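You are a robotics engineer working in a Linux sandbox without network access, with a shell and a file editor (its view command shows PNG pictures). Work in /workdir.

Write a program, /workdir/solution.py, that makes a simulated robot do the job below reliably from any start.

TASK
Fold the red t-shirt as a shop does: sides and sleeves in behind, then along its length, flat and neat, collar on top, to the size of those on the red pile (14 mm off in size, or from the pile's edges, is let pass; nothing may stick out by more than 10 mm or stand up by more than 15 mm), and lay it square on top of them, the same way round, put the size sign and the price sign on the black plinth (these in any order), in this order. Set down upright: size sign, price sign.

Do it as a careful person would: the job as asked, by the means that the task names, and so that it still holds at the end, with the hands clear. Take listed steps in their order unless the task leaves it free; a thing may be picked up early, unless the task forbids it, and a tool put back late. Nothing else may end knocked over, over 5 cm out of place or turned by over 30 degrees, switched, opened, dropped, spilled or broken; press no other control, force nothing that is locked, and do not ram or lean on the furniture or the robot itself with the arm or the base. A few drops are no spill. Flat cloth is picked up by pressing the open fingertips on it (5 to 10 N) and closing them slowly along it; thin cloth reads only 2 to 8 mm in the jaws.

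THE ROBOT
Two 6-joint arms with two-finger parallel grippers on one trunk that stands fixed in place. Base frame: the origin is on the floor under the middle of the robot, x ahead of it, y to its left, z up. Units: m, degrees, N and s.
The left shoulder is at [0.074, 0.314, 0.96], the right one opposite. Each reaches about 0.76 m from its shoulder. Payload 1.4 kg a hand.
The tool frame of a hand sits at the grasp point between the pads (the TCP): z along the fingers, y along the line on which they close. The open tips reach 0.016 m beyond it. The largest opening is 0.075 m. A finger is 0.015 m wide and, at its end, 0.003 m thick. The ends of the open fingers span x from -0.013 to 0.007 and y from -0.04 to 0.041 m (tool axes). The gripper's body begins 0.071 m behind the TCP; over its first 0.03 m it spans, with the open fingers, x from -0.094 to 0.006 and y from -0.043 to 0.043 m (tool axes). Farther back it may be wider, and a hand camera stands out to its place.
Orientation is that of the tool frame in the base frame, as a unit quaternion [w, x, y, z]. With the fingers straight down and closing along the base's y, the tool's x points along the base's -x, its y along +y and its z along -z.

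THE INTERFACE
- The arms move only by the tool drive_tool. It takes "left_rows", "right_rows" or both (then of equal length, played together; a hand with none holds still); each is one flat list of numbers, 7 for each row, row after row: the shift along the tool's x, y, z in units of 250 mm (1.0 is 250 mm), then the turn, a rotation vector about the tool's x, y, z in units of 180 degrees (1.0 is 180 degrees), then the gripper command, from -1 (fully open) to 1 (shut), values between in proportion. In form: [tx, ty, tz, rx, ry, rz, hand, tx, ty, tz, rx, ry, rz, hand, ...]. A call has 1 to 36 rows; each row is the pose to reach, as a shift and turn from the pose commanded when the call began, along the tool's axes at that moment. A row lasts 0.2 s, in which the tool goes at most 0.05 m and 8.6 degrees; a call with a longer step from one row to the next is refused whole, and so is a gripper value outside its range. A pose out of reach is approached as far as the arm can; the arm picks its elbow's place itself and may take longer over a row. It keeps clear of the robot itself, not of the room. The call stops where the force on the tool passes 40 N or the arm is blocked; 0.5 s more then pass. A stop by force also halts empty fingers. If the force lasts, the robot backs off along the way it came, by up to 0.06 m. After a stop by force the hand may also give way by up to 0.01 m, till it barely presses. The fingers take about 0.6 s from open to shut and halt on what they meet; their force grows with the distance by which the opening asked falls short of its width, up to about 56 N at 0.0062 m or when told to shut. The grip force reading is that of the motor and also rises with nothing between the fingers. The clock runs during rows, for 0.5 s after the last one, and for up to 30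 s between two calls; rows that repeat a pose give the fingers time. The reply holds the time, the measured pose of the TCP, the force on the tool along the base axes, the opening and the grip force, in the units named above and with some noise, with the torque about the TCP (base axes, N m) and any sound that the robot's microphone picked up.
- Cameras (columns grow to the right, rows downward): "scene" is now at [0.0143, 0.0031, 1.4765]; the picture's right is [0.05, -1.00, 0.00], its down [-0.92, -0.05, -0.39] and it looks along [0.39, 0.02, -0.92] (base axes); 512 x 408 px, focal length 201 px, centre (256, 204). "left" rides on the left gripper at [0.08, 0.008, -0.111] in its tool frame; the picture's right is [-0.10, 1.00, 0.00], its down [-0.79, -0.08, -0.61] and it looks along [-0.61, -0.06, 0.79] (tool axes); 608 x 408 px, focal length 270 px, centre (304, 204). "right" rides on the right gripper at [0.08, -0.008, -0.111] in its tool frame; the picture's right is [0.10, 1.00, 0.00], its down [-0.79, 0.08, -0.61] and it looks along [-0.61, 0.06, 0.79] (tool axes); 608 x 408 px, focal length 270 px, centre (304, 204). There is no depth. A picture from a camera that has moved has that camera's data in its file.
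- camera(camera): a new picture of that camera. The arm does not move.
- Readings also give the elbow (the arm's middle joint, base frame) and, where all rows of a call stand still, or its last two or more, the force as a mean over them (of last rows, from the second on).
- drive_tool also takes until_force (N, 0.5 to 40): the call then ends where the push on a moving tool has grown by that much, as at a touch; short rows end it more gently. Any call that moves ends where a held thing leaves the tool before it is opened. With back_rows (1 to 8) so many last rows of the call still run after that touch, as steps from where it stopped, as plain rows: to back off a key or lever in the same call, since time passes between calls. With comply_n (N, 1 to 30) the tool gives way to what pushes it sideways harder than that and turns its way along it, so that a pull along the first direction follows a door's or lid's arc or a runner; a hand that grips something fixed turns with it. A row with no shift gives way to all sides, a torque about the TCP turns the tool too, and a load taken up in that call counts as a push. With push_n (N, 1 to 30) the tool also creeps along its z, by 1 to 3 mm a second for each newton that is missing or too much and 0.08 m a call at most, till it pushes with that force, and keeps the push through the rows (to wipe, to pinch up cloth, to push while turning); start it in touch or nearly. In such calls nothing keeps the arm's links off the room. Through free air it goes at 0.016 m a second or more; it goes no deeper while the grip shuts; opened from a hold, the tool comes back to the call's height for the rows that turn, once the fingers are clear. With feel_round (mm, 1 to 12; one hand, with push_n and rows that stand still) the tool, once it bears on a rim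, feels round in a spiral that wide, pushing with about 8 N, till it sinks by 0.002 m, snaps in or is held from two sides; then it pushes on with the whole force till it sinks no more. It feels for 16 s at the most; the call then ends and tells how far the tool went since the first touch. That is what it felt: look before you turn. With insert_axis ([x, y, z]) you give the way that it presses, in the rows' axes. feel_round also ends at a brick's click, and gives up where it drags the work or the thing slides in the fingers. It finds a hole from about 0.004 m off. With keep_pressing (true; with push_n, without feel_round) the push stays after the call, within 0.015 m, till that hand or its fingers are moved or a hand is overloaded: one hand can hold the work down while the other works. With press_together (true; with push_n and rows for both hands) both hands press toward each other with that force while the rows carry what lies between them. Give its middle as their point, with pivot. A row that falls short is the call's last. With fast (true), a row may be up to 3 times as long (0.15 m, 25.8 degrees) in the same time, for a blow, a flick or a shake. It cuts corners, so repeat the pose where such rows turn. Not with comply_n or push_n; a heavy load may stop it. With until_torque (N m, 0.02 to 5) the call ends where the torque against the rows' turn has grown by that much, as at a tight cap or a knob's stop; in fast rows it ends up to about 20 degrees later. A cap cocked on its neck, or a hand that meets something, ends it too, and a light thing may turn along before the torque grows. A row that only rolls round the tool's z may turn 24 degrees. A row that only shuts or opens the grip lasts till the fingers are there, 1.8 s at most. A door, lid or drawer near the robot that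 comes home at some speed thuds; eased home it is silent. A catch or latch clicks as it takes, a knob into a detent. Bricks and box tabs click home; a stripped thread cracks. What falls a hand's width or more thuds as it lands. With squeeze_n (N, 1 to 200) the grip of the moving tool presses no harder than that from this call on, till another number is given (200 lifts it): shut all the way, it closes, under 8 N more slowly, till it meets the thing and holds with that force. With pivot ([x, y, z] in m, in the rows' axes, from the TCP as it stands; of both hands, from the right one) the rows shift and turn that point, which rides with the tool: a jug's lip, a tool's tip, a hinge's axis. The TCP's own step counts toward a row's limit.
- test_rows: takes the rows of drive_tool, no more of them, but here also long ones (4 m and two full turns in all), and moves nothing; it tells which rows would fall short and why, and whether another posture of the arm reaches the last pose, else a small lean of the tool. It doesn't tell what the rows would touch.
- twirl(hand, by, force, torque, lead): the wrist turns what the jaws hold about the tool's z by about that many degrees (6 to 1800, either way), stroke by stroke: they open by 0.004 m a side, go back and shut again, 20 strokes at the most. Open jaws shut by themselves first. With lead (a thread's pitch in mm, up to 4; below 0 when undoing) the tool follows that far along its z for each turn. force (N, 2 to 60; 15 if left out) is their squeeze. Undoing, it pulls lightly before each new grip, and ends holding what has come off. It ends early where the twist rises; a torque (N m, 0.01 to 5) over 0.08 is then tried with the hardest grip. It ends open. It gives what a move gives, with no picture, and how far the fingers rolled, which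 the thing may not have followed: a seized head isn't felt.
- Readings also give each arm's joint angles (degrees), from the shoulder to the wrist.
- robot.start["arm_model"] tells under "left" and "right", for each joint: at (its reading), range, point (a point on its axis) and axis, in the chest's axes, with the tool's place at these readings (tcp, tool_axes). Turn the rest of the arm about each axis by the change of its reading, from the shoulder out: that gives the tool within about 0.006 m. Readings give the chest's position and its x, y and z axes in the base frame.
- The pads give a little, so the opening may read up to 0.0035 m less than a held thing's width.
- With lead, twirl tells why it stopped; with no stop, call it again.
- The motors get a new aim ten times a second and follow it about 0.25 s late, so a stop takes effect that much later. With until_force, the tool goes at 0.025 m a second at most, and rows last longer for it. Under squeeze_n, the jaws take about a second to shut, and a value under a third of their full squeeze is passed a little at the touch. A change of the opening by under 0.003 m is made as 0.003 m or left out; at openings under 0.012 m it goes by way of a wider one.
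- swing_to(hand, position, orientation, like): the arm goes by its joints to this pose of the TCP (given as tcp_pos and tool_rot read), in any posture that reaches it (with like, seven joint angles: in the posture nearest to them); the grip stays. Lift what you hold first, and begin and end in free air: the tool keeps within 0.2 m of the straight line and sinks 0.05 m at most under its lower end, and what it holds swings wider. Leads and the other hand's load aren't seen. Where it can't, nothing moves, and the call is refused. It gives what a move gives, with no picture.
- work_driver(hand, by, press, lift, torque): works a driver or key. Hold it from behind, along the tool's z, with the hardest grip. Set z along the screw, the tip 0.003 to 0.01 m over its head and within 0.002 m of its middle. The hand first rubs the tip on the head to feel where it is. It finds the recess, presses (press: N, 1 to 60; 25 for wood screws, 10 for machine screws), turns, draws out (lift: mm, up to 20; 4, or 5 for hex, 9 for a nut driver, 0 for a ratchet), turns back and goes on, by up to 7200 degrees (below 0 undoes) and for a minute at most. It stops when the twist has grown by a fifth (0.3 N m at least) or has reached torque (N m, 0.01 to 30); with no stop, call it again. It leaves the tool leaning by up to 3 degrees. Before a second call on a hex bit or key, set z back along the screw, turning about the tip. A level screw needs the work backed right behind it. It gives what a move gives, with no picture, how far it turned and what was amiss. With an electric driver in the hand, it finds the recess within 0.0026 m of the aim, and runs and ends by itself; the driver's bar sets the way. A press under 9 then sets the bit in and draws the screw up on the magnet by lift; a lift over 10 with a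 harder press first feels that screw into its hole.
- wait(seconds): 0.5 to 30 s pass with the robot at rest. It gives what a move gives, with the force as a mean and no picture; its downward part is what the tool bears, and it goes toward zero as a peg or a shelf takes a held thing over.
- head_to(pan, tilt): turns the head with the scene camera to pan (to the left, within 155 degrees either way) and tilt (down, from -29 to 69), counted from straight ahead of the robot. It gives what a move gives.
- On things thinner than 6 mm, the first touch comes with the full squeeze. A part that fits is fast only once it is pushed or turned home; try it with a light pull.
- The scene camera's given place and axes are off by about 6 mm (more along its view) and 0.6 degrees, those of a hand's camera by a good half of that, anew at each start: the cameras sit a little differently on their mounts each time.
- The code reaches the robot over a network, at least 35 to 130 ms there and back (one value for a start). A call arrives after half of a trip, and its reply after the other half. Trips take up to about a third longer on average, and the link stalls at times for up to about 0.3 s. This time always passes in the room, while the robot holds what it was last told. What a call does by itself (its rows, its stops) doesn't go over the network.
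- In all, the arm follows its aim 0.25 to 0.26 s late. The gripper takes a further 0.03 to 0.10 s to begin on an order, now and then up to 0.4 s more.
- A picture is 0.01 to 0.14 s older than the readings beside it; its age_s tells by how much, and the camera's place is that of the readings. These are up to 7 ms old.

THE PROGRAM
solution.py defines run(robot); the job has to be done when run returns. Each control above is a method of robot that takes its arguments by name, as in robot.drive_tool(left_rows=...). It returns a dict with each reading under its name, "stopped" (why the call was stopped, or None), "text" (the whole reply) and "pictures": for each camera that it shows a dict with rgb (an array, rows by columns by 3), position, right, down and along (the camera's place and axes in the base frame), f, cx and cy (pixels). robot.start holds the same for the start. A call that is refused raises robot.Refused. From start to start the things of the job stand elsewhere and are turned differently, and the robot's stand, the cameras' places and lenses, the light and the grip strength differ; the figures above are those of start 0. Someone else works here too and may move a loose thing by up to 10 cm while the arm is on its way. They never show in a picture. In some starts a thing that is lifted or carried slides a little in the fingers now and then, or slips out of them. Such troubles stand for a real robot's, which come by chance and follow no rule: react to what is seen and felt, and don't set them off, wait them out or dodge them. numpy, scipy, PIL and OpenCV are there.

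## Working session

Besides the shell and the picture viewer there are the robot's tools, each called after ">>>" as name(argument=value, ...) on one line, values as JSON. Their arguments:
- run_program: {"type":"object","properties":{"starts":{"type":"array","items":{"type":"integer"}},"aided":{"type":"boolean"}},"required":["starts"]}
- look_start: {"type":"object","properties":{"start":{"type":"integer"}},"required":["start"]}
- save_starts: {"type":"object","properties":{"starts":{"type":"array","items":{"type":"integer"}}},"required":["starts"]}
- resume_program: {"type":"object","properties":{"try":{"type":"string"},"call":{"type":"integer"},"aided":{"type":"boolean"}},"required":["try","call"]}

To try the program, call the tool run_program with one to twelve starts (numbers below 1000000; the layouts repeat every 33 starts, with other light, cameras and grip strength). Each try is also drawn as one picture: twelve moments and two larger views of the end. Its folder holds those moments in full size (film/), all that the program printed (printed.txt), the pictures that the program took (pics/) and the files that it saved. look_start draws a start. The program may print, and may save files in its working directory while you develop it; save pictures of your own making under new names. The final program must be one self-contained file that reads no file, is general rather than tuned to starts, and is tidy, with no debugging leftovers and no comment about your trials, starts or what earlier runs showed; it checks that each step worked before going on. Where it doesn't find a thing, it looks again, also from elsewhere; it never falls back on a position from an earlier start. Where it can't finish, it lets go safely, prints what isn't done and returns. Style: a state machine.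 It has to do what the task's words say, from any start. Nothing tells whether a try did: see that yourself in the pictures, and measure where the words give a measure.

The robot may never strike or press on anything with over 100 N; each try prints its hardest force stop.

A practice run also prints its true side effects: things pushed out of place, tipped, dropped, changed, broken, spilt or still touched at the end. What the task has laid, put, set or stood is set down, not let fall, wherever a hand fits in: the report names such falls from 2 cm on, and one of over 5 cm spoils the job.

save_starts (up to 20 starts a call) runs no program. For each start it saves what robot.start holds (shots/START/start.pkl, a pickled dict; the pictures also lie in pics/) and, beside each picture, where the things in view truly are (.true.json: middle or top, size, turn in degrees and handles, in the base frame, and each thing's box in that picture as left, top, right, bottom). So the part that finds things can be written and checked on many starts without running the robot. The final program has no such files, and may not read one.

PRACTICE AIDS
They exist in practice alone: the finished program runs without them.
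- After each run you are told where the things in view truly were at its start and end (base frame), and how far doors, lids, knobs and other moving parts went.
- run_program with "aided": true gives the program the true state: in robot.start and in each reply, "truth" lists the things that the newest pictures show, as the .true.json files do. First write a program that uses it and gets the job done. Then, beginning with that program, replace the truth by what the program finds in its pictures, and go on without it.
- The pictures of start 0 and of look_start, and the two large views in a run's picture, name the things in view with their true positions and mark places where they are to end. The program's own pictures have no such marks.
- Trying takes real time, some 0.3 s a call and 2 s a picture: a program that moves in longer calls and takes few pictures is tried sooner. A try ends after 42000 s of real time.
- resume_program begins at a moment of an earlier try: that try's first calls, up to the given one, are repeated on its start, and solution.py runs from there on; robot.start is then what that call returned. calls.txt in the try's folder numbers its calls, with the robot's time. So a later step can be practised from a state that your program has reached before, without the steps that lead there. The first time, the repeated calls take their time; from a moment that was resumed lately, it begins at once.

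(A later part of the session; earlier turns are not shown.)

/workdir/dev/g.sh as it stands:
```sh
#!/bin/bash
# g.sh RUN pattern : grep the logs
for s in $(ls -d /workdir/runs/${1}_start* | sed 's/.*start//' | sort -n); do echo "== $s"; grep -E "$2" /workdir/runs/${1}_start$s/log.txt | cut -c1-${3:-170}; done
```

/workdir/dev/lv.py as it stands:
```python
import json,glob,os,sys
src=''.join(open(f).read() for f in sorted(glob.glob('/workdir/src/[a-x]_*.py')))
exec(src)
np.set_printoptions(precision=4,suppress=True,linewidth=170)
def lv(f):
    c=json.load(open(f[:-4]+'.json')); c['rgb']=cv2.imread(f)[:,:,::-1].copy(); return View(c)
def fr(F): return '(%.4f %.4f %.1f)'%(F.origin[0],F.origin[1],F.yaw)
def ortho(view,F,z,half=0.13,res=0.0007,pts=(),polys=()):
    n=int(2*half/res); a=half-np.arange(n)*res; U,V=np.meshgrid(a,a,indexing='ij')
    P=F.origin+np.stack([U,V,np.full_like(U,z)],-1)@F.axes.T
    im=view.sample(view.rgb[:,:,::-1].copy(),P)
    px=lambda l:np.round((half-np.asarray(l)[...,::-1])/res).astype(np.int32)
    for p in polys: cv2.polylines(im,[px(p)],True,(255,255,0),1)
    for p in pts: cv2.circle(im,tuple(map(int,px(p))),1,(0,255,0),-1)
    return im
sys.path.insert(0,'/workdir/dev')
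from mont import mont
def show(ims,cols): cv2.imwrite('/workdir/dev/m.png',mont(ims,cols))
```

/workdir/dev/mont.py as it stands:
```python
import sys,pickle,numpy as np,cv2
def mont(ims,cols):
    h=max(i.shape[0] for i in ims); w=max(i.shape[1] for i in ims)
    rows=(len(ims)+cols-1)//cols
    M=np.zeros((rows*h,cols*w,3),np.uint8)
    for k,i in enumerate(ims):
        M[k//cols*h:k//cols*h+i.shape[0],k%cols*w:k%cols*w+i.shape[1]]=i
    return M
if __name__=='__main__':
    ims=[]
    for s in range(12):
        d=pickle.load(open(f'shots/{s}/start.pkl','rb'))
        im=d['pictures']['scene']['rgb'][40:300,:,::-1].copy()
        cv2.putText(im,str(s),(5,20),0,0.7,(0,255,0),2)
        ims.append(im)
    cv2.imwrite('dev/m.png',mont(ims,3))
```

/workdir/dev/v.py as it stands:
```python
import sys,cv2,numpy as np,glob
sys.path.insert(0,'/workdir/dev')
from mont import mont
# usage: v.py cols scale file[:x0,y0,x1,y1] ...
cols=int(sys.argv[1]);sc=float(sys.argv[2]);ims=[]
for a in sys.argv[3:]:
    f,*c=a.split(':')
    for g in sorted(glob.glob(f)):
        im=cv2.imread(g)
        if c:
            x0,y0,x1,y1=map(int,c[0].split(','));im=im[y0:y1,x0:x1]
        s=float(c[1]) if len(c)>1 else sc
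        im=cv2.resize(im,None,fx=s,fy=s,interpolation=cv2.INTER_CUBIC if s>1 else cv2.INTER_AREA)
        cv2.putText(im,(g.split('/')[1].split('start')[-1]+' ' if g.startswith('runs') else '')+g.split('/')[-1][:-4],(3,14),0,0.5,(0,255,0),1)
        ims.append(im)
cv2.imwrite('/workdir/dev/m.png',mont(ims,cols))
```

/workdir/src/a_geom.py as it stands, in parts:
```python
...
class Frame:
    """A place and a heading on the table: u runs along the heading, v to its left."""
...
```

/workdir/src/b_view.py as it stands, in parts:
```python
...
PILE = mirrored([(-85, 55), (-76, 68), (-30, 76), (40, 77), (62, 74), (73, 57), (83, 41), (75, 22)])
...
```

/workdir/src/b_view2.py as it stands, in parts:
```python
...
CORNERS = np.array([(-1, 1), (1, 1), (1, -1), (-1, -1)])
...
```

```bash
cd /workdir; dev/g.sh 047 'STATE|PUSH|TRUE|MEAS|package|PRINT|CRASH|resumed' 190; ls runs/047_start2021/*.png | tr '\n' ' '
```

```text
== 2021
resumed /workdir/runs/046_start2021/states.json line_up
STATE line_up call 163 t 312.5 shirt (0.5123 -0.0090 -7.0) pile (0.5515 -0.5273 -19.0)
  package (0.5254 -0.0108 -4.3) want (0.5123 -0.0090 -7.0) size [165. 161.]
  TRUE line_up shirt [0.464, 0.134, 0.752] top 0.774 own [[0.543, 0.141, 0.749], [0.544, 0.108, 0.749]] neck [0.544, 0.135, 0.751]
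  TRUE line_up T [0.567, -0.526, 0.77] -110.0 0
  TRUE line_up B [0.564, -0.527, 0.75] -113.0 0
STATE line_up call 170 t 331.1 shirt (0.4500 0.1400 0.0) pile (0.5515 -0.5273 -19.0)
  package (0.4632 0.1257 -0.8) want (0.4500 0.1400 0.0) size [167. 162.]
  TRUE line_up shirt [0.464, 0.134, 0.752] top 0.774 own [[0.543, 0.141, 0.749], [0.544, 0.108, 0.749]] neck [0.544, 0.135, 0.751]
  TRUE line_up T [0.567, -0.526, 0.77] -110.0 0
  TRUE line_up B [0.564, -0.527, 0.75] -113.0 0
STATE fetch_pile call 172 t 331.1 shirt (0.4632 0.1257 -0.8) pile (0.5516 -0.5272 -18.9)
  TRUE fetch_pile shirt [0.464, 0.134, 0.752] top 0.774 own [[0.543, 0.141, 0.749], [0.544, 0.108, 0.749]] neck [0.544, 0.135, 0.751]
  TRUE fetch_pile T [0.567, -0.526, 0.77] -110.0 0
  TRUE fetch_pile B [0.564, -0.527, 0.75] -113.0 0
  PUSH right open 17 z [ 0.6  -0.06 -0.8 ] (0.5516 -0.5272 -18.8) -> (0.5789 -0.4184 4.0) offset 19 strain 0.5
  TRUE fetch_pile shirt [0.464, 0.134, 0.752] top 0.774 own [[0.543, 0.141, 0.749], [0.544, 0.108, 0.749]] neck [0.544, 0.135, 0.751]
  TRUE fetch_pile T [0.578, -0.417, 0.77] -72.0 0
  TRUE fetch_pile B [0.576, -0.413, 0.75] -74.0 0
STATE fetch_pile call 181 t 347.5 shirt (0.4632 0.1257 -0.8) pile (0.5789 -0.4184 4.0)
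  TRUE fetch_pile shirt [0.464, 0.134, 0.752] top 0.774 own [[0.543, 0.141, 0.749], [0.544, 0.108, 0.749]] neck [0.544, 0.135, 0.751]
  TRUE fetch_pile T [0.578, -0.417, 0.77] -72.0 0
  TRUE fetch_pile B [0.576, -0.413, 0.75] -74.0 0
  PUSH right open 13 z [ 0.65  0.36 -0.66] (0.5617 -0.4235 18.4) -> (0.5456 -0.3451 18.1) offset -10 strain 0.3
  TRUE fetch_pile shirt [0.464, 0.134, 0.752] top 0.774 own [[0.543, 0.141, 0.749], [0.544, 0.108, 0.749]] neck [0.544, 0.135, 0.751]
  TRUE fetch_pile T [0.561, -0.34, 0.77] -71.0 0
  TRUE fetch_pile B [0.56, -0.337, 0.75] -74.0 0
STATE fetch_pile call 189 t 362.9 shirt (0.4632 0.1257 -0.8) pile (0.5456 -0.3451 18.1)
  TRUE fetch_pile shirt [0.464, 0.134, 0.752] top 0.774 own [[0.543, 0.141, 0.749], [0.544, 0.108, 0.749]] neck [0.544, 0.135, 0.751]
  TRUE fetch_pile T [0.561, -0.34, 0.77] -71.0 0
  TRUE fetch_pile B [0.56, -0.337, 0.75] -74.0 0
  PUSH right open 21 z [ 0.39  0.28 -0.87] (0.5460 -0.3464 19.2) -> (0.4988 -0.2107 11.6) offset -2 strain 0.2
  TRUE fetch_pile shirt [0.464, 0.134, 0.752] top 0.774 own [[0.543, 0.141, 0.749], [0.544, 0.108, 0.749]] neck [0.544, 0.135, 0.751]
  TRUE fetch_pile T [0.531, -0.203, 0.77] -76.0 0
  TRUE fetch_pile B [0.531, -0.2, 0.75] -78.0 0
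STATE fetch_pile call 197 t 379.0 shirt (0.4632 0.1257 -0.8) pile (0.4988 -0.2107 11.6)
  TRUE fetch_pile shirt [0.464, 0.134, 0.752] top 0.774 own [[0.543, 0.141, 0.749], [0.544, 0.108, 0.749]] neck [0.544, 0.135, 0.751]
  TRUE fetch_pile T [0.531, -0.203, 0.77] -76.0 0
  TRUE fetch_pile B [0.531, -0.2, 0.75] -78.0 0
  PUSH right open 75 z [-0.    0.28 -0.96] (0.5151 -0.2100 14.3) -> (0.4700 -0.0700 4.0) offset 2 strain 0.4
  TRUE fetch_pile shirt [0.464, 0.134, 0.752] top 0.774 own [[0.543, 0.141, 0.749], [0.544, 0.108, 0.749]] neck [0.544, 0.135, 0.751]
  TRUE fetch_pile T [0.494, -0.068, 0.77] -81.0 0
  TRUE fetch_pile B [0.494, -0.064, 0.75] -83.0 0
STATE fetch_pile call 205 t 396.0 shirt (0.4632 0.1257 -0.8) pile (0.4700 -0.0700 4.0)
  TRUE fetch_pile shirt [0.464, 0.134, 0.752] top 0.774 own [[0.543, 0.141, 0.749], [0.544, 0.108, 0.749]] neck [0.544, 0.135, 0.751]
  TRUE fetch_pile T [0.494, -0.068, 0.77] -81.0 0
  TRUE fetch_pile B [0.494, -0.064, 0.75] -83.0 0
STATE stack call 206 t 396.0 shirt (0.4632 0.1257 -0.8) pile (0.4785 -0.0739 9.4)
MEAS pk (0.4632 0.1257 -0.8) u [-87.  82.] v [-124.   81.] size [[169. 205.]]
  package (0.4632 0.1257 -0.7) want (0.4632 0.1257 -0.8) size [166. 162.]
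  TRUE stack shirt [0.487, -0.072, 0.792] top 0.812 own [[0.565, -0.05, 0.794], [0.586, -0.107, 0.789]] neck [0.564, -0.061, 0.796]
  TRUE stack T [0.494, -0.068, 0.77] -81.0 0
  TRUE stack B [0.494, -0.064, 0.75] -83.0 0
STATE return_pile call 227 t 458.4 shirt (0.4632 0.1257 -0.7) pile (0.4785 -0.0739 9.4)
MEAS final (0.4785 -0.0739 9.4) u [-86.  85.] v [-105.   74.] size [[171. 179.]]
  TRUE fetch_pile shirt [0.487, -0.072, 0.792] top 0.812 own [[0.565, -0.05, 0.794], [0.586, -0.107, 0.789]] neck [0.564, -0.061, 0.796]
  TRUE fetch_pile T [0.494, -0.068, 0.77] -81.0 0
  TRUE fetch_pile B [0.494, -0.064, 0.75] -83.0 0
  PUSH left open 75 z [ 0.08 -0.61 -0.79] (0.4781 -0.0772 7.9) -> (0.5157 -0.2327 19.2) offset -10 strain 0.3
  TRUE return_pile shirt [0.524, -0.24, 0.792] top 0.811 own [[0.601, -0.212, 0.794], [0.625, -0.266, 0.789]] neck [0.6, -0.222, 0.796]
  TRUE return_pile T [0.532, -0.236, 0.77] -77.0 0
  TRUE return_pile B [0.53, -0.22, 0.75] -77.0 0
STATE return_pile call 239 t 493.8 shirt (0.4632 0.1257 -0.7) pile (0.5157 -0.2327 19.2)
  TRUE fetch_pile shirt [0.524, -0.24, 0.792] top 0.811 own [[0.601, -0.212, 0.794], [0.625, -0.266, 0.789]] neck [0.6, -0.222, 0.796]
  TRUE fetch_pile T [0.532, -0.236, 0.77] -77.0 0
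  TRUE fetch_pile B [0.53, -0.22, 0.75] -77.0 0
  PUSH right open 75 z [ 0.14 -0.25 -0.96] (0.5132 -0.2325 15.9) -> (0.5550 -0.3769 -1.5) offset 4 strain 0.4
  TRUE return_pile shirt [0.55, -0.378, 0.792] top 0.811 own [[0.632, -0.377, 0.794], [0.637, -0.437, 0.789]] neck [0.628, -0.387, 0.796]
  TRUE return_pile T [0.559, -0.376, 0.77] -96.0 0
  TRUE return_pile B [0.56, -0.372, 0.75] -96.0 0
STATE return_pile call 246 t 514.6 shirt (0.4632 0.1257 -0.7) pile (0.5550 -0.3769 -1.5)
  TRUE fetch_pile shirt [0.55, -0.378, 0.792] top 0.811 own [[0.632, -0.377, 0.794], [0.637, -0.437, 0.789]] neck [0.628, -0.387, 0.796]
  TRUE fetch_pile T [0.559, -0.376, 0.77] -96.0 0
  TRUE fetch_pile B [0.56, -0.372, 0.75] -96.0 0
  PUSH right open 48 z [ 0.2  -0.14 -0.97] (0.5457 -0.3739 -1.4) -> (0.5516 -0.5272 -18.9) offset -1 strain 0.6
  TRUE return_pile shirt [0.541, -0.518, 0.792] top 0.811 own [[0.619, -0.542, 0.794], [0.605, -0.6, 0.789]] neck [0.612, -0.551, 0.796]
  TRUE return_pile T [0.549, -0.519, 0.77] -114.0 0
  TRUE return_pile B [0.552, -0.518, 0.75] -112.0 0
STATE return_pile call 253 t 534.1 shirt (0.4632 0.1257 -0.7) pile (0.5516 -0.5272 -18.9)
  TRUE fetch_pile shirt [0.541, -0.518, 0.792] top 0.811 own [[0.619, -0.542, 0.794], [0.605, -0.6, 0.789]] neck [0.612, -0.551, 0.796]
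  TRUE fetch_pile T [0.549, -0.519, 0.77] -114.0 0
  TRUE fetch_pile B [0.552, -0.518, 0.75] -112.0 0
  PUSH right open 29 z [ 0.36  0.05 -0.93] (0.5323 -0.5152 -14.2) -> (0.5483 -0.4899 -10.3) offset -10 strain 1.0
  TRUE return_pile shirt [0.551, -0.477, 0.791] top 0.811 own [[0.633, -0.481, 0.794], [0.633, -0.541, 0.789]] neck [0.627, -0.494, 0.797]
  TRUE return_pile T [0.56, -0.477, 0.77] -100.0 0
  TRUE return_pile B [0.561, -0.49, 0.75] -100.0 0
STATE return_pile call 263 t 548.2 shirt (0.4632 0.1257 -0.7) pile (0.5483 -0.4899 -10.3)
  TRUE fetch_pile shirt [0.551, -0.477, 0.791] top 0.811 own [[0.633, -0.481, 0.794], [0.633, -0.541, 0.789]] neck [0.627, -0.494, 0.797]
  TRUE fetch_pile T [0.56, -0.477, 0.77] -100.0 0
  TRUE fetch_pile B [0.561, -0.49, 0.75] -100.0 0
  PUSH right open 48 z [ 0.18 -0.17 -0.97] (0.5454 -0.4891 -9.4) -> (0.5445 -0.5391 -19.5) offset 10 strain 0.7
  TRUE return_pile shirt [0.541, -0.524, 0.791] top 0.811 own [[0.618, -0.55, 0.794], [0.603, -0.607, 0.789]] neck [0.609, -0.56, 0.797]
  TRUE return_pile T [0.549, -0.526, 0.77] -116.0 0
  TRUE return_pile B [0.552, -0.534, 0.75] -112.0 0
STATE return_pile call 270 t 565.5 shirt (0.4632 0.1257 -0.7) pile (0.5445 -0.5391 -19.5)
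  TRUE fetch_pile shirt [0.541, -0.524, 0.791] top 0.811 own [[0.618, -0.55, 0.794], [0.603, -0.607, 0.789]] neck [0.609, -0.56, 0.797]
  TRUE fetch_pile T [0.549, -0.526, 0.77] -116.0 0
  TRUE fetch_pile B [0.552, -0.534, 0.75] -112.0 0
  PUSH right open 29 z [ 0.36 -0.03 -0.93] (0.5322 -0.5359 -27.4) -> (0.5528 -0.5141 -19.5) offset 10 strain 1.0
  TRUE return_pile shirt [0.554, -0.503, 0.791] top 0.811 own [[0.635, -0.513, 0.795], [0.63, -0.572, 0.789]] neck [0.628, -0.525, 0.797]
  TRUE return_pile T [0.562, -0.502, 0.77] -105.0 0
  TRUE return_pile B [0.564, -0.514, 0.75] -103.0 0
STATE return_pile call 279 t 578.8 shirt (0.4632 0.1257 -0.7) pile (0.5528 -0.5141 -19.5)
  TRUE fetch_pile shirt [0.554, -0.503, 0.791] top 0.811 own [[0.635, -0.513, 0.795], [0.63, -0.572, 0.789]] neck [0.628, -0.525, 0.797]
  TRUE fetch_pile T [0.562, -0.502, 0.77] -105.0 0
  TRUE fetch_pile B [0.564, -0.514, 0.75] -103.0 0
  PUSH right open 36 z [ 0.24 -0.18 -0.95] (0.5494 -0.5112 -9.9) -> (0.5491 -0.5412 -18.0) offset 20 strain 0.7
  TRUE return_pile shirt [0.549, -0.528, 0.791] top 0.811 own [[0.627, -0.552, 0.795], [0.612, -0.61, 0.789]] neck [0.619, -0.562, 0.797]
  TRUE return_pile T [0.557, -0.529, 0.77] -115.0 0
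  TRUE return_pile B [0.558, -0.538, 0.75] -113.0 0
STATE return_pile call 287 t 596.8 shirt (0.4632 0.1257 -0.7) pile (0.5491 -0.5412 -18.0)
  TRUE fetch_pile shirt [0.549, -0.528, 0.791] top 0.811 own [[0.627, -0.552, 0.795], [0.612, -0.61, 0.789]] neck [0.619, -0.562, 0.797]
  TRUE fetch_pile T [0.557, -0.529, 0.77] -115.0 0
  TRUE fetch_pile B [0.558, -0.538, 0.75] -113.0 0
  PUSH right open 21 z [ 0.48 -0.07 -0.87] (0.5412 -0.5390 -24.9) -> (0.5516 -0.5272 -18.9) offset 28 strain 1.0
  TRUE return_pile shirt [0.556, -0.516, 0.791] top 0.811 own [[0.636, -0.527, 0.795], [0.631, -0.587, 0.789]] neck [0.63, -0.539, 0.797]
  TRUE return_pile T [0.564, -0.516, 0.77] -105.0 0
  TRUE return_pile B [0.565, -0.528, 0.75] -104.0 0
STATE return_pile call 296 t 610.1 shirt (0.4632 0.1257 -0.7) pile (0.5516 -0.5272 -18.9)
  TRUE fetch_pile shirt [0.556, -0.516, 0.791] top 0.811 own [[0.636, -0.527, 0.795], [0.631, -0.587, 0.789]] neck [0.63, -0.539, 0.797]
  TRUE fetch_pile T [0.564, -0.516, 0.77] -105.0 0
  TRUE fetch_pile B [0.565, -0.528, 0.75] -104.0 0
  PUSH right open 48 z [ 0.17 -0.18 -0.97] (0.5497 -0.5258 -13.2) -> (0.5494 -0.5408 -16.2) offset 10 strain 0.7
  TRUE return_pile shirt [0.552, -0.53, 0.791] top 0.811 own [[0.631, -0.55, 0.795], [0.619, -0.608, 0.789]] neck [0.623, -0.561, 0.797]
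  TRUE return_pile T [0.56, -0.531, 0.77] -112.0 0
  TRUE return_pile B [0.561, -0.54, 0.75] -109.0 0
STATE return_pile call 304 t 627.3 shirt (0.4632 0.1257 -0.7) pile (0.5494 -0.5408 -16.2)
  TRUE fetch_pile shirt [0.552, -0.53, 0.791] top 0.811 own [[0.631, -0.55, 0.795], [0.619, -0.608, 0.789]] neck [0.623, -0.561, 0.797]
  TRUE fetch_pile T [0.56, -0.531, 0.77] -112.0 0
  TRUE fetch_pile B [0.561, -0.54, 0.75] -109.0 0
  PUSH right open 21 z [ 0.48 -0.05 -0.87] (0.5435 -0.5404 -22.4) -> (0.5516 -0.5272 -18.9) offset 16 strain 0.6
  TRUE return_pile shirt [0.558, -0.517, 0.791] top 0.811 own [[0.639, -0.529, 0.795], [0.633, -0.588, 0.789]] neck [0.632, -0.54, 0.797]
  TRUE return_pile T [0.566, -0.517, 0.77] -106.0 0
  TRUE return_pile B [0.567, -0.528, 0.75] -104.0 0
STATE return_pile call 312 t 639.9 shirt (0.4632 0.1257 -0.7) pile (0.5516 -0.5272 -18.9)
  TRUE fetch_pile shirt [0.558, -0.517, 0.791] top 0.811 own [[0.639, -0.529, 0.795], [0.633, -0.588, 0.789]] neck [0.632, -0.54, 0.797]
  TRUE fetch_pile T [0.566, -0.517, 0.77] -106.0 0
  TRUE fetch_pile B [0.567, -0.528, 0.75] -104.0 0
  PUSH right open 48 z [ 0.13 -0.32 -0.94] (0.5514 -0.5264 -13.8) -> (0.5493 -0.5412 -15.8) offset 10 strain 0.3
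  TRUE return_pile shirt [0.554, -0.531, 0.791] top 0.811 own [[0.634, -0.549, 0.795], [0.624, -0.608, 0.789]] neck [0.626, -0.56, 0.797]
  TRUE return_pile T [0.562, -0.532, 0.77] -110.0 0
  TRUE return_pile B [0.563, -0.542, 0.75] -108.0 0
STATE return_pile call 319 t 656.4 shirt (0.4632 0.1257 -0.7) pile (0.5493 -0.5412 -15.8)
  TRUE fetch_pile shirt [0.554, -0.531, 0.791] top 0.811 own [[0.634, -0.549, 0.795], [0.624, -0.608, 0.789]] neck [0.626, -0.56, 0.797]
  TRUE fetch_pile T [0.562, -0.532, 0.77] -110.0 0
  TRUE fetch_pile B [0.563, -0.542, 0.75] -108.0 0
  PUSH right open 29 z [ 0.36  0.05 -0.93] (0.5480 -0.5384 -14.0) -> (0.5522 -0.5239 -18.2) offset -40 strain 1.0
  TRUE return_pile shirt [0.559, -0.518, 0.791] top 0.811 own [[0.637, -0.54, 0.794], [0.623, -0.598, 0.789]] neck [0.629, -0.551, 0.797]
  TRUE return_pile T [0.567, -0.519, 0.77] -114.0 0
  TRUE return_pile B [0.567, -0.529, 0.75] -111.0 0
STATE return_pile call 327 t 668.4 shirt (0.4632 0.1257 -0.7) pile (0.5522 -0.5239 -18.2)
  TRUE fetch_pile shirt [0.559, -0.518, 0.791] top 0.811 own [[0.637, -0.54, 0.794], [0.623, -0.598, 0.789]] neck [0.629, -0.551, 0.797]
  TRUE fetch_pile T [0.567, -0.519, 0.77] -114.0 0
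  TRUE fetch_pile B [0.567, -0.529, 0.75] -111.0 0
  PUSH right open 25 z [ 0.42 -0.04 -0.9 ] (0.5501 -0.5288 -24.1) -> (0.5574 -0.5157 -20.9) offset 20 strain 0.5
  TRUE return_pile shirt [0.564, -0.505, 0.791] top 0.811 own [[0.645, -0.52, 0.795], [0.637, -0.579, 0.789]] neck [0.638, -0.531, 0.797]
  TRUE return_pile T [0.573, -0.505, 0.77] -108.0 0
  TRUE return_pile B [0.573, -0.517, 0.75] -106.0 0
STATE return_pile call 336 t 681.5 shirt (0.4632 0.1257 -0.7) pile (0.5574 -0.5157 -20.9)
  TRUE fetch_pile shirt [0.564, -0.505, 0.791] top 0.811 own [[0.645, -0.52, 0.795], [0.637, -0.579, 0.789]] neck [0.638, -0.531, 0.797]
  TRUE fetch_pile T [0.573, -0.505, 0.77] -108.0 0
  TRUE fetch_pile B [0.573, -0.517, 0.75] -106.0 0
  PUSH right open 29 z [ 0.28 -0.23 -0.93] (0.5577 -0.5157 -16.8) -> (0.5516 -0.5272 -18.9) offset 37 strain 0.9
  TRUE return_pile shirt [0.559, -0.518, 0.791] top 0.811 own [[0.637, -0.542, 0.794], [0.623, -0.6, 0.789]] neck [0.629, -0.552, 0.797]
  TRUE return_pile T [0.567, -0.519, 0.77] -115.0 0
  TRUE return_pile B [0.568, -0.529, 0.75] -112.0 0
STATE return_pile call 345 t 699.9 shirt (0.4632 0.1257 -0.7) pile (0.5516 -0.5272 -18.9)
  TRUE fetch_pile shirt [0.559, -0.518, 0.791] top 0.811 own [[0.637, -0.542, 0.794], [0.623, -0.6, 0.789]] neck [0.629, -0.552, 0.797]
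  TRUE fetch_pile T [0.567, -0.519, 0.77] -115.0 0
  TRUE fetch_pile B [0.568, -0.529, 0.75] -112.0 0
  PUSH right open 29 z [ 0.37 -0.02 -0.93] (0.5512 -0.5293 -24.8) -> (0.5588 -0.5164 -22.7) offset 10 strain 0.3
  TRUE return_pile shirt [0.566, -0.506, 0.791] top 0.811 own [[0.645, -0.525, 0.794], [0.634, -0.583, 0.789]] neck [0.638, -0.535, 0.797]
  TRUE return_pile T [0.574, -0.506, 0.77] -111.0 0
  TRUE return_pile B [0.575, -0.518, 0.75] -109.0 0
STATE return_pile call 353 t 712.2 shirt (0.4632 0.1257 -0.7) pile (0.5588 -0.5164 -22.7)
  TRUE fetch_pile shirt [0.566, -0.506, 0.791] top 0.811 own [[0.645, -0.525, 0.794], [0.634, -0.583, 0.789]] neck [0.638, -0.535, 0.797]
  TRUE fetch_pile T [0.574, -0.506, 0.77] -111.0 0
  TRUE fetch_pile B [0.575, -0.518, 0.75] -109.0 0
  PUSH right open 36 z [ 0.21 -0.22 -0.95] (0.5585 -0.5164 -19.6) -> (0.5516 -0.5272 -18.9) offset 12 strain 0.7
  TRUE return_pile shirt [0.561, -0.514, 0.791] top 0.811 own [[0.639, -0.538, 0.794], [0.625, -0.596, 0.789]] neck [0.631, -0.548, 0.797]
  TRUE return_pile T [0.57, -0.515, 0.77] -115.0 0
  TRUE return_pile B [0.57, -0.525, 0.75] -113.0 0
STATE return_pile call 361 t 729.0 shirt (0.4632 0.1257 -0.7) pile (0.5516 -0.5272 -18.9)
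  TRUE fetch_pile shirt [0.561, -0.514, 0.791] top 0.811 own [[0.639, -0.538, 0.794], [0.625, -0.596, 0.789]] neck [0.631, -0.548, 0.797]
  TRUE fetch_pile T [0.57, -0.515, 0.77] -115.0 0
  TRUE fetch_pile B [0.57, -0.525, 0.75] -113.0 0
  PUSH right open 48 z [ 0.13 -0.21 -0.97] (0.5537 -0.5251 -24.1) -> (0.5463 -0.5382 -21.0) offset -20 strain 0.5
  TRUE return_pile shirt [0.557, -0.523, 0.791] top 0.811 own [[0.635, -0.547, 0.794], [0.621, -0.605, 0.789]] neck [0.628, -0.557, 0.797]
  TRUE return_pile T [0.566, -0.524, 0.77] -115.0 0
  TRUE return_pile B [0.567, -0.533, 0.75] -113.0 0
STATE return_pile call 368 t 745.1 shirt (0.4632 0.1257 -0.7) pile (0.5463 -0.5382 -21.0)
  TRUE fetch_pile shirt [0.557, -0.523, 0.791] top 0.811 own [[0.635, -0.547, 0.794], [0.621, -0.605, 0.789]] neck [0.628, -0.557, 0.797]
  TRUE fetch_pile T [0.566, -0.524, 0.77] -115.0 0
  TRUE fetch_pile B [0.567, -0.533, 0.75] -113.0 0
  PUSH right open 21 z [ 0.48 -0.07 -0.87] (0.5496 -0.5341 -24.9) -> (0.5556 -0.5203 -21.7) offset 30 strain 0.7
  TRUE return_pile shirt [0.562, -0.51, 0.791] top 0.811 own [[0.643, -0.524, 0.794], [0.636, -0.583, 0.789]] neck [0.637, -0.535, 0.796]
  TRUE return_pile T [0.571, -0.51, 0.77] -107.0 0
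  TRUE return_pile B [0.573, -0.522, 0.75] -106.0 0
STATE return_pile call 377 t 758.3 shirt (0.4632 0.1257 -0.7) pile (0.5556 -0.5203 -21.7)
  TRUE return_pile shirt [0.562, -0.51, 0.791] top 0.811 own [[0.643, -0.524, 0.794], [0.636, -0.583, 0.789]] neck [0.637, -0.535, 0.796]
  TRUE return_pile T [0.571, -0.51, 0.77] -107.0 0
  TRUE return_pile B [0.573, -0.522, 0.75] -106.0 0
STATE place_signs call 378 t 758.3 shirt (0.4632 0.1257 -0.7) pile (0.5568 -0.5207 -15.6)
runs/047_start2021/film.png runs/047_start2021/v01_line_up_s.png runs/047_start2021/v02_line_up_s.png runs/047_start2021/v03_line_up_s.png runs/047_start2021/v04_fetch_pile_s.png runs/047_start2021/v05_fetch_pile_s.png runs/047_start2021/v06_fetch_pile_s.png runs/047_start2021/v07_fetch_pile_s.png runs/047_start2021/v08_fetch_pile_s.png runs/047_start2021/v09_pktop_l.png runs/047_start2021/v10_pkside_l.png runs/047_start2021/v11_stack_s.png runs/047_start2021/v12_carry_r.png runs/047_start2021/v13_carry_r.png runs/047_start2021/v14_finaltop_r.png runs/047_start2021/v15_finalside_r.png runs/047_start2021/v16_return_pile_s.png runs/047_start2021/v17_return_pile_s.png runs/047_start2021/v18_return_pile_s.png runs/047_start2021/v19_return_pile_s.png runs/047_start2021/v20_return_pile_s.png runs/047_start2021/v21_return_pile_s.png runs/047_start2021/v22_return_pile_s.png runs/047_start2021/v23_return_pile_s.png runs/047_start2021/v24_return_pile_s.png runs/047_start2021/v25_return_pile_s.png runs/047_start2021/v26_return_pile_s.png runs/047_start2021/v27_return_pile_s.png runs/047_start2021/v28_return_pile_s.png runs/047_start2021/v29_return_pile_s.png runs/047_start2021/v30_return_pile_s.png runs/047_start2021/v31_return_pile_s.png runs/047_start2021/v32_return_pile_s.png runs/047_start2021/v33_return_pile_s.png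 runs/047_start2021/v34_return_pile_s.png 
```

View /workdir/runs/047_start2021/film.png

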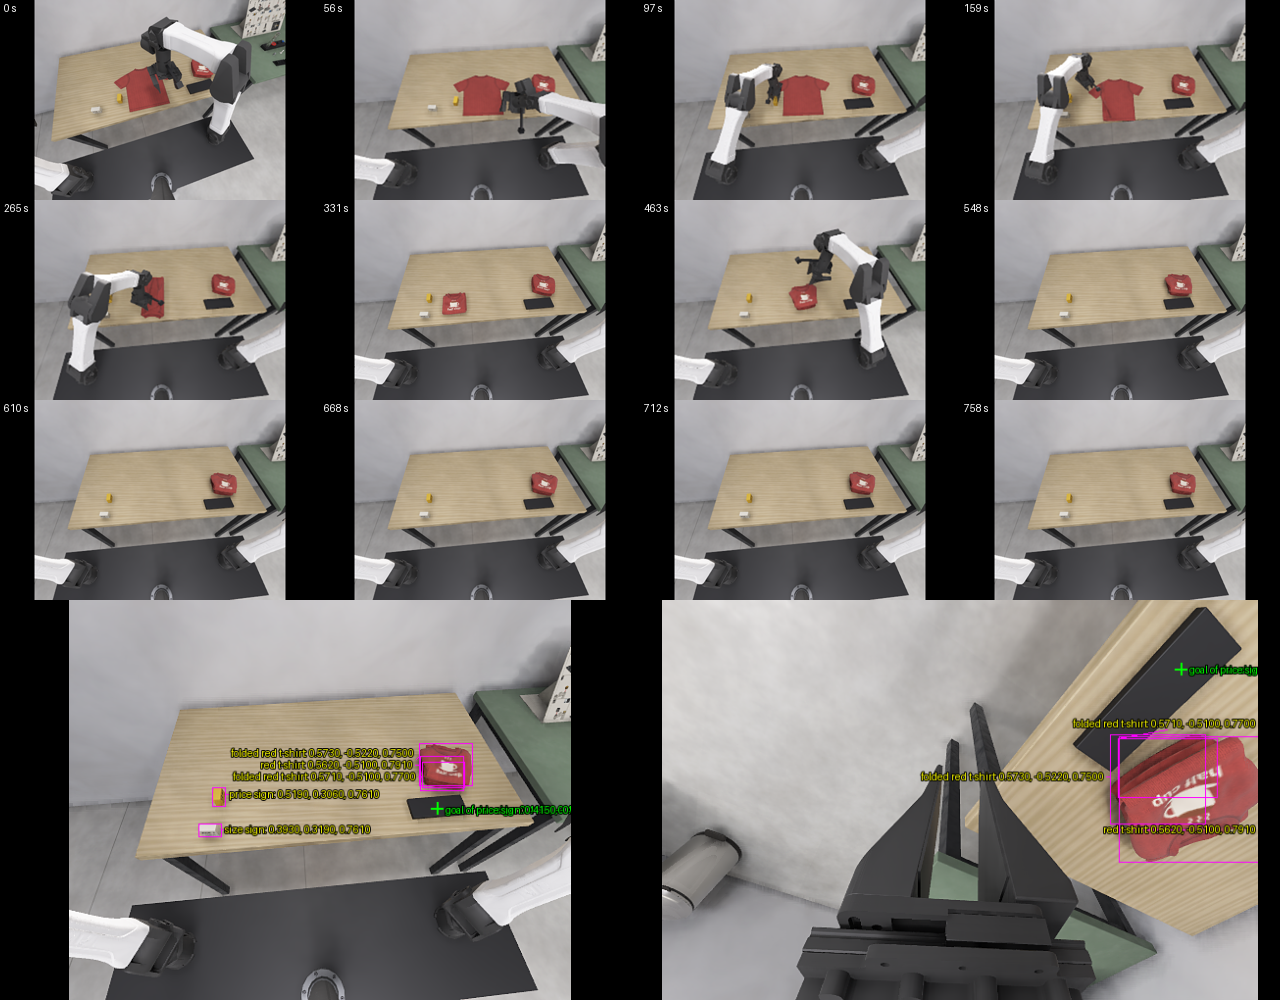

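```bash
cd /workdir; d=runs/047_start2021; python3 dev/v.py 3 1 $d/v09_pktop_l.png $d/v10_pkside_l.png $d/v12_carry_r.png $d/v13_carry_r.png $d/v14_finaltop_r.png $d/v15_finalside_r.png; awk '/STATE stack/,/STATE return_pile call 239/' $d/log.txt | grep '#' | cut -c1-150; tail -3 $d/log.txt | cut -c1-200; grep '#' $d/log.txt | tail -1
```

```text
  #207 t=403.3 l n=32 tip=[450.  104.7 158.9] d=[-1. -0. -1.] z=[ 0.09  0.15 -0.98] F=[-2.1, 1.7, -1.7] w=74.7 gf=0.0 wall=979   
  #209 t=408.4 l n=21 tip=[324.6 185.5  79.9] d=[-1.  0. -0.] z=[ 0.65 -0.28 -0.71] F=[-1.1, -1.7, 2.1] w=74.7 gf=0.1 wall=983   
  #211 t=413.2 l n=20 tip=[187.3 566.6 233.2] d=[1. 1. 1.] z=[ 0.03  0.02 -1.  ] F=[-2.6, -5.1, -3.0] w=74.7 gf=0.0 wall=986   
  #213 t=420.0 l n=29 tip=[386.9 186.1  50.9] d=[0. 1. 1.] z=[-0.01 -0.54 -0.84] F=[-2.2, 0.5, 0.5] w=30.1 gf=0.1 wall=992   
  #214 t=426.6 r n=29 tip=[389.8  67.3  50.8] d=[ 1. -1.  1.] z=[ 0.01  0.54 -0.84] F=[-5.4, -3.8, 1.5] w=29.6 gf=0.1 wall=996   
  #215 t=427.8 l n=3 tip=[387.4 185.5   8.9] d=[1. 1. 1.] z=[-0.01 -0.54 -0.84] F=[-0.9, -0.3, 3.0] w=30.1 gf=0.1 wall=1006   
  #215 t=427.8 r n=3 tip=[390.3  68.1   8.9] d=[ 2. -0.  1.] z=[ 0.01  0.54 -0.84] F=[-1.3, -0.8, 2.1] w=29.6 gf=0.0 wall=1006   
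  #216 t=428.8 l n=2 tip=[387.6 183.5   4.9] d=[ 1. -1.  6.] z=[-0.   -0.56 -0.83] F=[-4.0, 3.0, 15.8] w=29.9 gf=0.2 wall=1024   
  #216 t=428.8 r n=2 tip=[391.8  71.7   4.7] d=[3. 3. 6.] z=[ 0.02  0.55 -0.83] F=[-2.0, -2.7, 7.6] w=29.6 gf=0.0 wall=1024   
  #217 t=429.6 l n=1 tip=[387.6 183.    5.6] d=[ 1. -1.  5.] z=[-0.   -0.56 -0.83] F=[1.1, 3.4, 10.7] w=29.9 gf=0.1 wall=1038   
  #217 t=429.6 r n=1 tip=[392.2  71.8   4.6] d=[3. 3. 7.] z=[ 0.02  0.56 -0.83] F=[-0.9, -1.2, 8.6] w=29.6 gf=0.0 wall=1038   
  #218 t=431.4 l n=6 tip=[395.8 180.7   5.7] d=[-5. -3.  5.] z=[-0.03 -0.56 -0.82] F=[-4.5, 2.1, 11.2] w=4.3 gf=33.5 wall=1073   
  #218 t=431.4 r n=6 tip=[402.   76.3   4.6] d=[-1.  7.  7.] z=[-0.01  0.58 -0.82] F=[-0.6, 1.5, 8.3] w=5.0 gf=35.2 wall=1073   
  #219 t=437.4 l n=27 tip=[574.9   0.8 229.9] d=[-2. -1. -0.] z=[ 0.29 -0.66 -0.69] F=[10.9, -4.3, 3.1] w=4.2 gf=32.1 wall=1161   
  #219 t=437.4 r n=27 tip=[ 594.4 -108.2  230.4] d=[-2.  1.  0.] z=[ 0.22  0.65 -0.73] F=[-4.7, -0.9, -1.3] w=4.6 gf=34.6 wall=1161   
  #221 t=442.1 l n=19 tip=[400.2 -29.5  58.5] d=[ 2. -1.  1.] z=[ 0.09 -0.54 -0.84] F=[6.6, -3.9, -1.2] w=3.8 gf=53.9 wall=1233   
  #221 t=442.1 r n=19 tip=[ 418.1 -138.1   58.2] d=[2. 1. 0.] z=[-0.08  0.54 -0.84] F=[5.0, 0.3, -1.7] w=4.6 gf=34.3 wall=1233   
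  #223 t=443.4 l n=2 tip=[398.  -28.9  57.2] d=[ 0. -1. -1.] z=[ 0.09 -0.54 -0.84] F=[1.3, -0.6, 0.1] w=29.8 gf=0.0 wall=1257   
  #223 t=443.4 r n=2 tip=[ 416.1 -138.5   58.1] d=[-0.  1.  0.] z=[-0.09  0.54 -0.84] F=[3.5, 0.0, -0.3] w=29.8 gf=0.1 wall=1257   
  #224 t=444.8 l n=4 tip=[368.2 -32.9  67.2] d=[-0.  0. -1.] z=[ 0.08 -0.54 -0.84] F=[3.8, -2.3, -1.5] w=29.8 gf=0.2 wall=1277   
  #224 t=444.8 r n=4 tip=[ 385.9 -143.8   66.8] d=[-1.  0. -1.] z=[-0.09  0.54 -0.84] F=[4.8, 1.1, -0.5] w=29.8 gf=0.0 wall=1277   
  #225 t=446.0 l n=3 tip=[368.4 -33.4 139.7] d=[ 0. -0. -1.] z=[ 0.09 -0.54 -0.84] F=[-0.8, 1.4, -2.1] w=29.8 gf=0.0 wall=1281   
  #225 t=446.0 r n=3 tip=[ 386.7 -144.2  140.1] d=[ 0. -0. -1.] z=[-0.09  0.54 -0.84] F=[-1.6, -0.8, -1.9] w=29.8 gf=0.0 wall=1281   
  #226 t=451.9 l n=26 tip=[186.  566.6 233. ] d=[-0.  1.  1.] z=[ 0.03  0.01 -1.  ] F=[-2.2, -4.9, -1.8] w=29.8 gf=0.1 wall=1285   
  #227 t=458.4 r n=29 tip=[ 172.6 -554.4  235.9] d=[-1.  1.  0.] z=[-0.03  0.05 -1.  ] F=[1.5, -3.9, 1.8] w=29.8 gf=0.0 wall=1289   
  #228 t=462.9 r n=19 tip=[478.1 -99.1 205.2] d=[-0. -1.  0.] z=[ 0.    0.17 -0.98] F=[-1.0, -1.1, -1.2] w=74.7 gf=0.1 wall=1292   
  #230 t=468.1 r n=22 tip=[ 346.4 -145.5  124.8] d=[ 0. -0. -0.] z=[ 0.62  0.33 -0.71] F=[1.9, 1.0, 0.0] w=74.7 gf=0.1 wall=1296   
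  #232 t=472.7 r n=18 tip=[ 172.8 -554.8  236.8] d=[-0.  0.  1.] z=[-0.04  0.04 -1.  ] F=[-1.1, 3.3, -2.4] w=74.7 gf=0.0 wall=1299   
  #234 t=479.1 l n=27 tip=[453.3  27.1  66.8] d=[-0.  0.  2.] z=[ 0.09 -0.61 -0.79] F=[1.3, -0.6, 1.5] w=75.0 gf=0.1 wall=1304   
  #235 t=480.5 l n=4 tip=[453.6  27.1  11.2] d=[0. 0. 2.] z=[ 0.09 -0.61 -0.79] F=[-0.3, 0.4, 2.2] w=75.0 gf=0.1 wall=1315   
  #236 t=481.3 l n=1 tip=[453.3  27.2   4.2] d=[-0.  0.  1.] z=[ 0.09 -0.61 -0.79] F=[0.6, 0.8, 2.5] w=75.0 gf=0.1 wall=1327   
  #237 t=485.5 l n=18 tip=[ 476.9 -155.4    4.8] d=[-1.  1.  1.] z=[ 0.2  -0.58 -0.79] F=[-9.6, 10.5, 2.2] w=75.0 gf=0.1 wall=1395   
  #238 t=487.3 l n=6 tip=[ 470.1 -134.5   63.6] d=[-1.  1. -1.] z=[ 0.2  -0.58 -0.79] F=[-0.4, 1.9, -1.6] w=75.0 gf=0.0 wall=1409   
  #239 t=493.8 l n=29 tip=[187.8 566.9 232.1] d=[ 1.  1. -0.] z=[ 0.03  0.02 -1.  ] F=[2.9, 5.7, 1.7] w=75.0 gf=0.0 wall=1413   
  TRUE return_pile B [0.573, -0.522, 0.75] -106.0 0
STATE place_signs call 378 t 758.3 shirt (0.4632 0.1257 -0.7) pile (0.5568 -0.5207 -15.6)
END t 758.3
  #377 t=758.3 r n=12 tip=[ 172.8 -555.6  237.2] d=[-0. -1.  1.] z=[-0.04  0.05 -1.  ] F=[2.8, -5.0, 2.3] w=21.8 gf=0.0 wall=2300   
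```

View /workdir/dev/m.png

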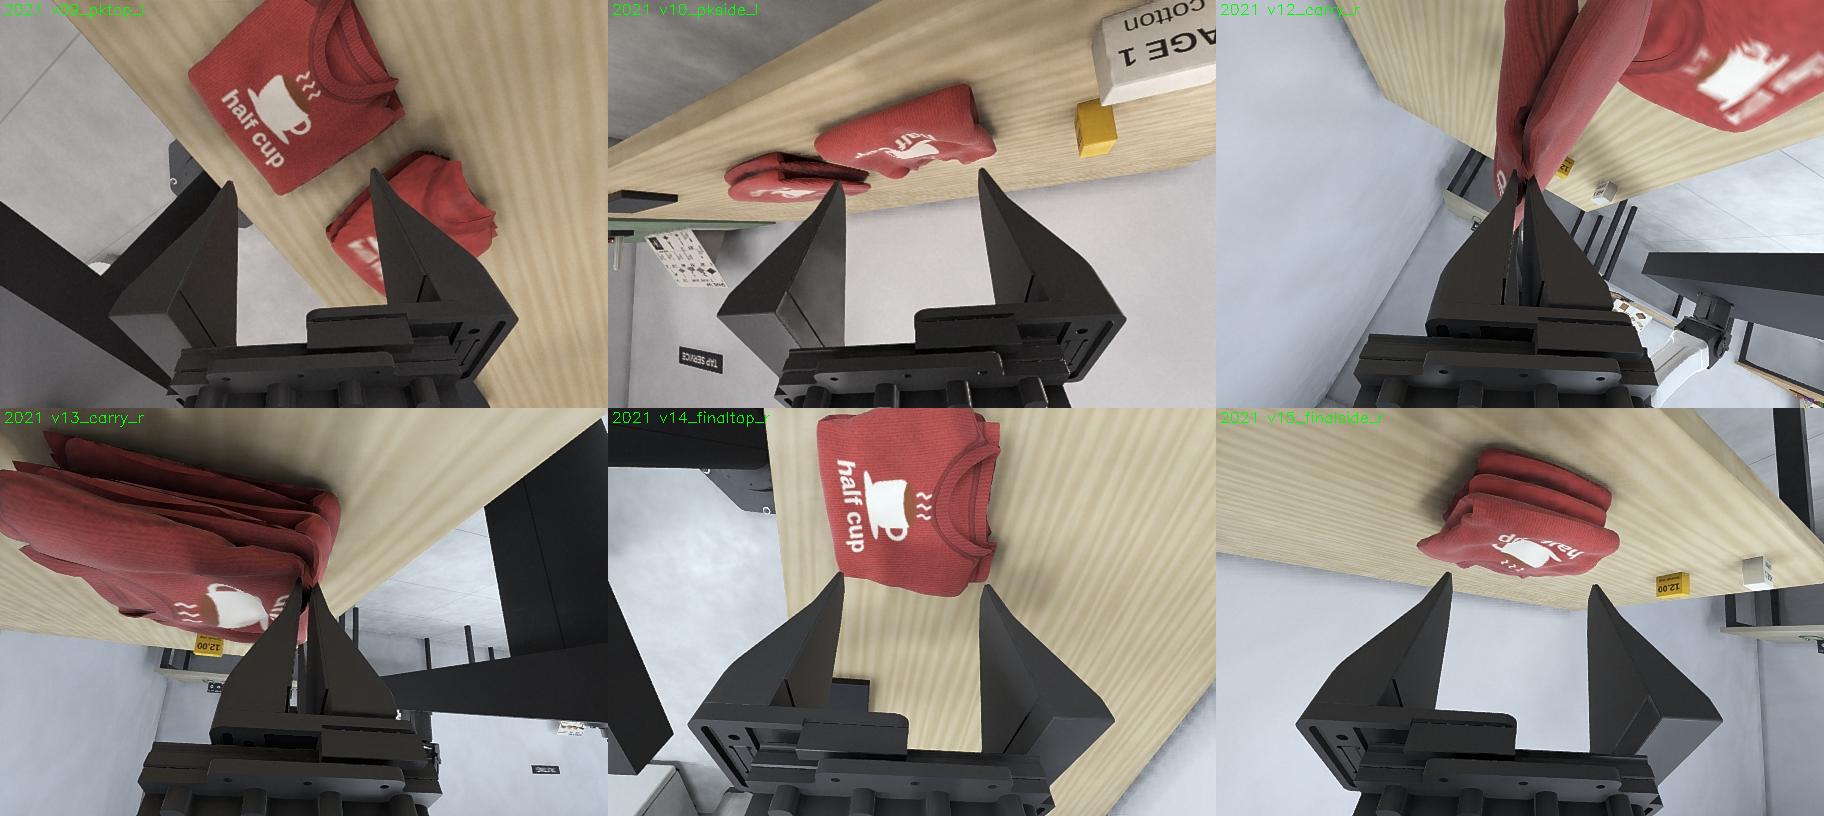

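```bash
cd /workdir; cat > dev/h27.py <<'E'
exec(open('/workdir/dev/lv.py').read())
d='runs/047_start2021/'; box=CORNERS*(0.089,0.0815)
pk=Frame((0.4632,0.1257),-0.8); pl=Frame((0.4785,-0.0739),9.4)
ims=[ortho(lv(d+'v09_pktop_l.png'),pk,0.018,res=0.0006,polys=[box]),ortho(lv(d+'v11_stack_s.png'),pk,0.018,res=0.0006,polys=[box]),
ortho(lv(d+'v11_stack_s.png'),pl,0.035,res=0.0006,polys=[box,PILE]),ortho(lv(d+'v09_pktop_l.png'),pl,0.035,res=0.0006,polys=[box,PILE]),ortho(lv(d+'v14_finaltop_r.png'),pl,0.06,res=0.0006,polys=[box]),ortho(lv(d+'v16_return_pile_s.png'),pl,0.06,res=0.0006,polys=[box])]
show(ims,3)
E
python3 dev/h27.py
```

```text
(no output)
```

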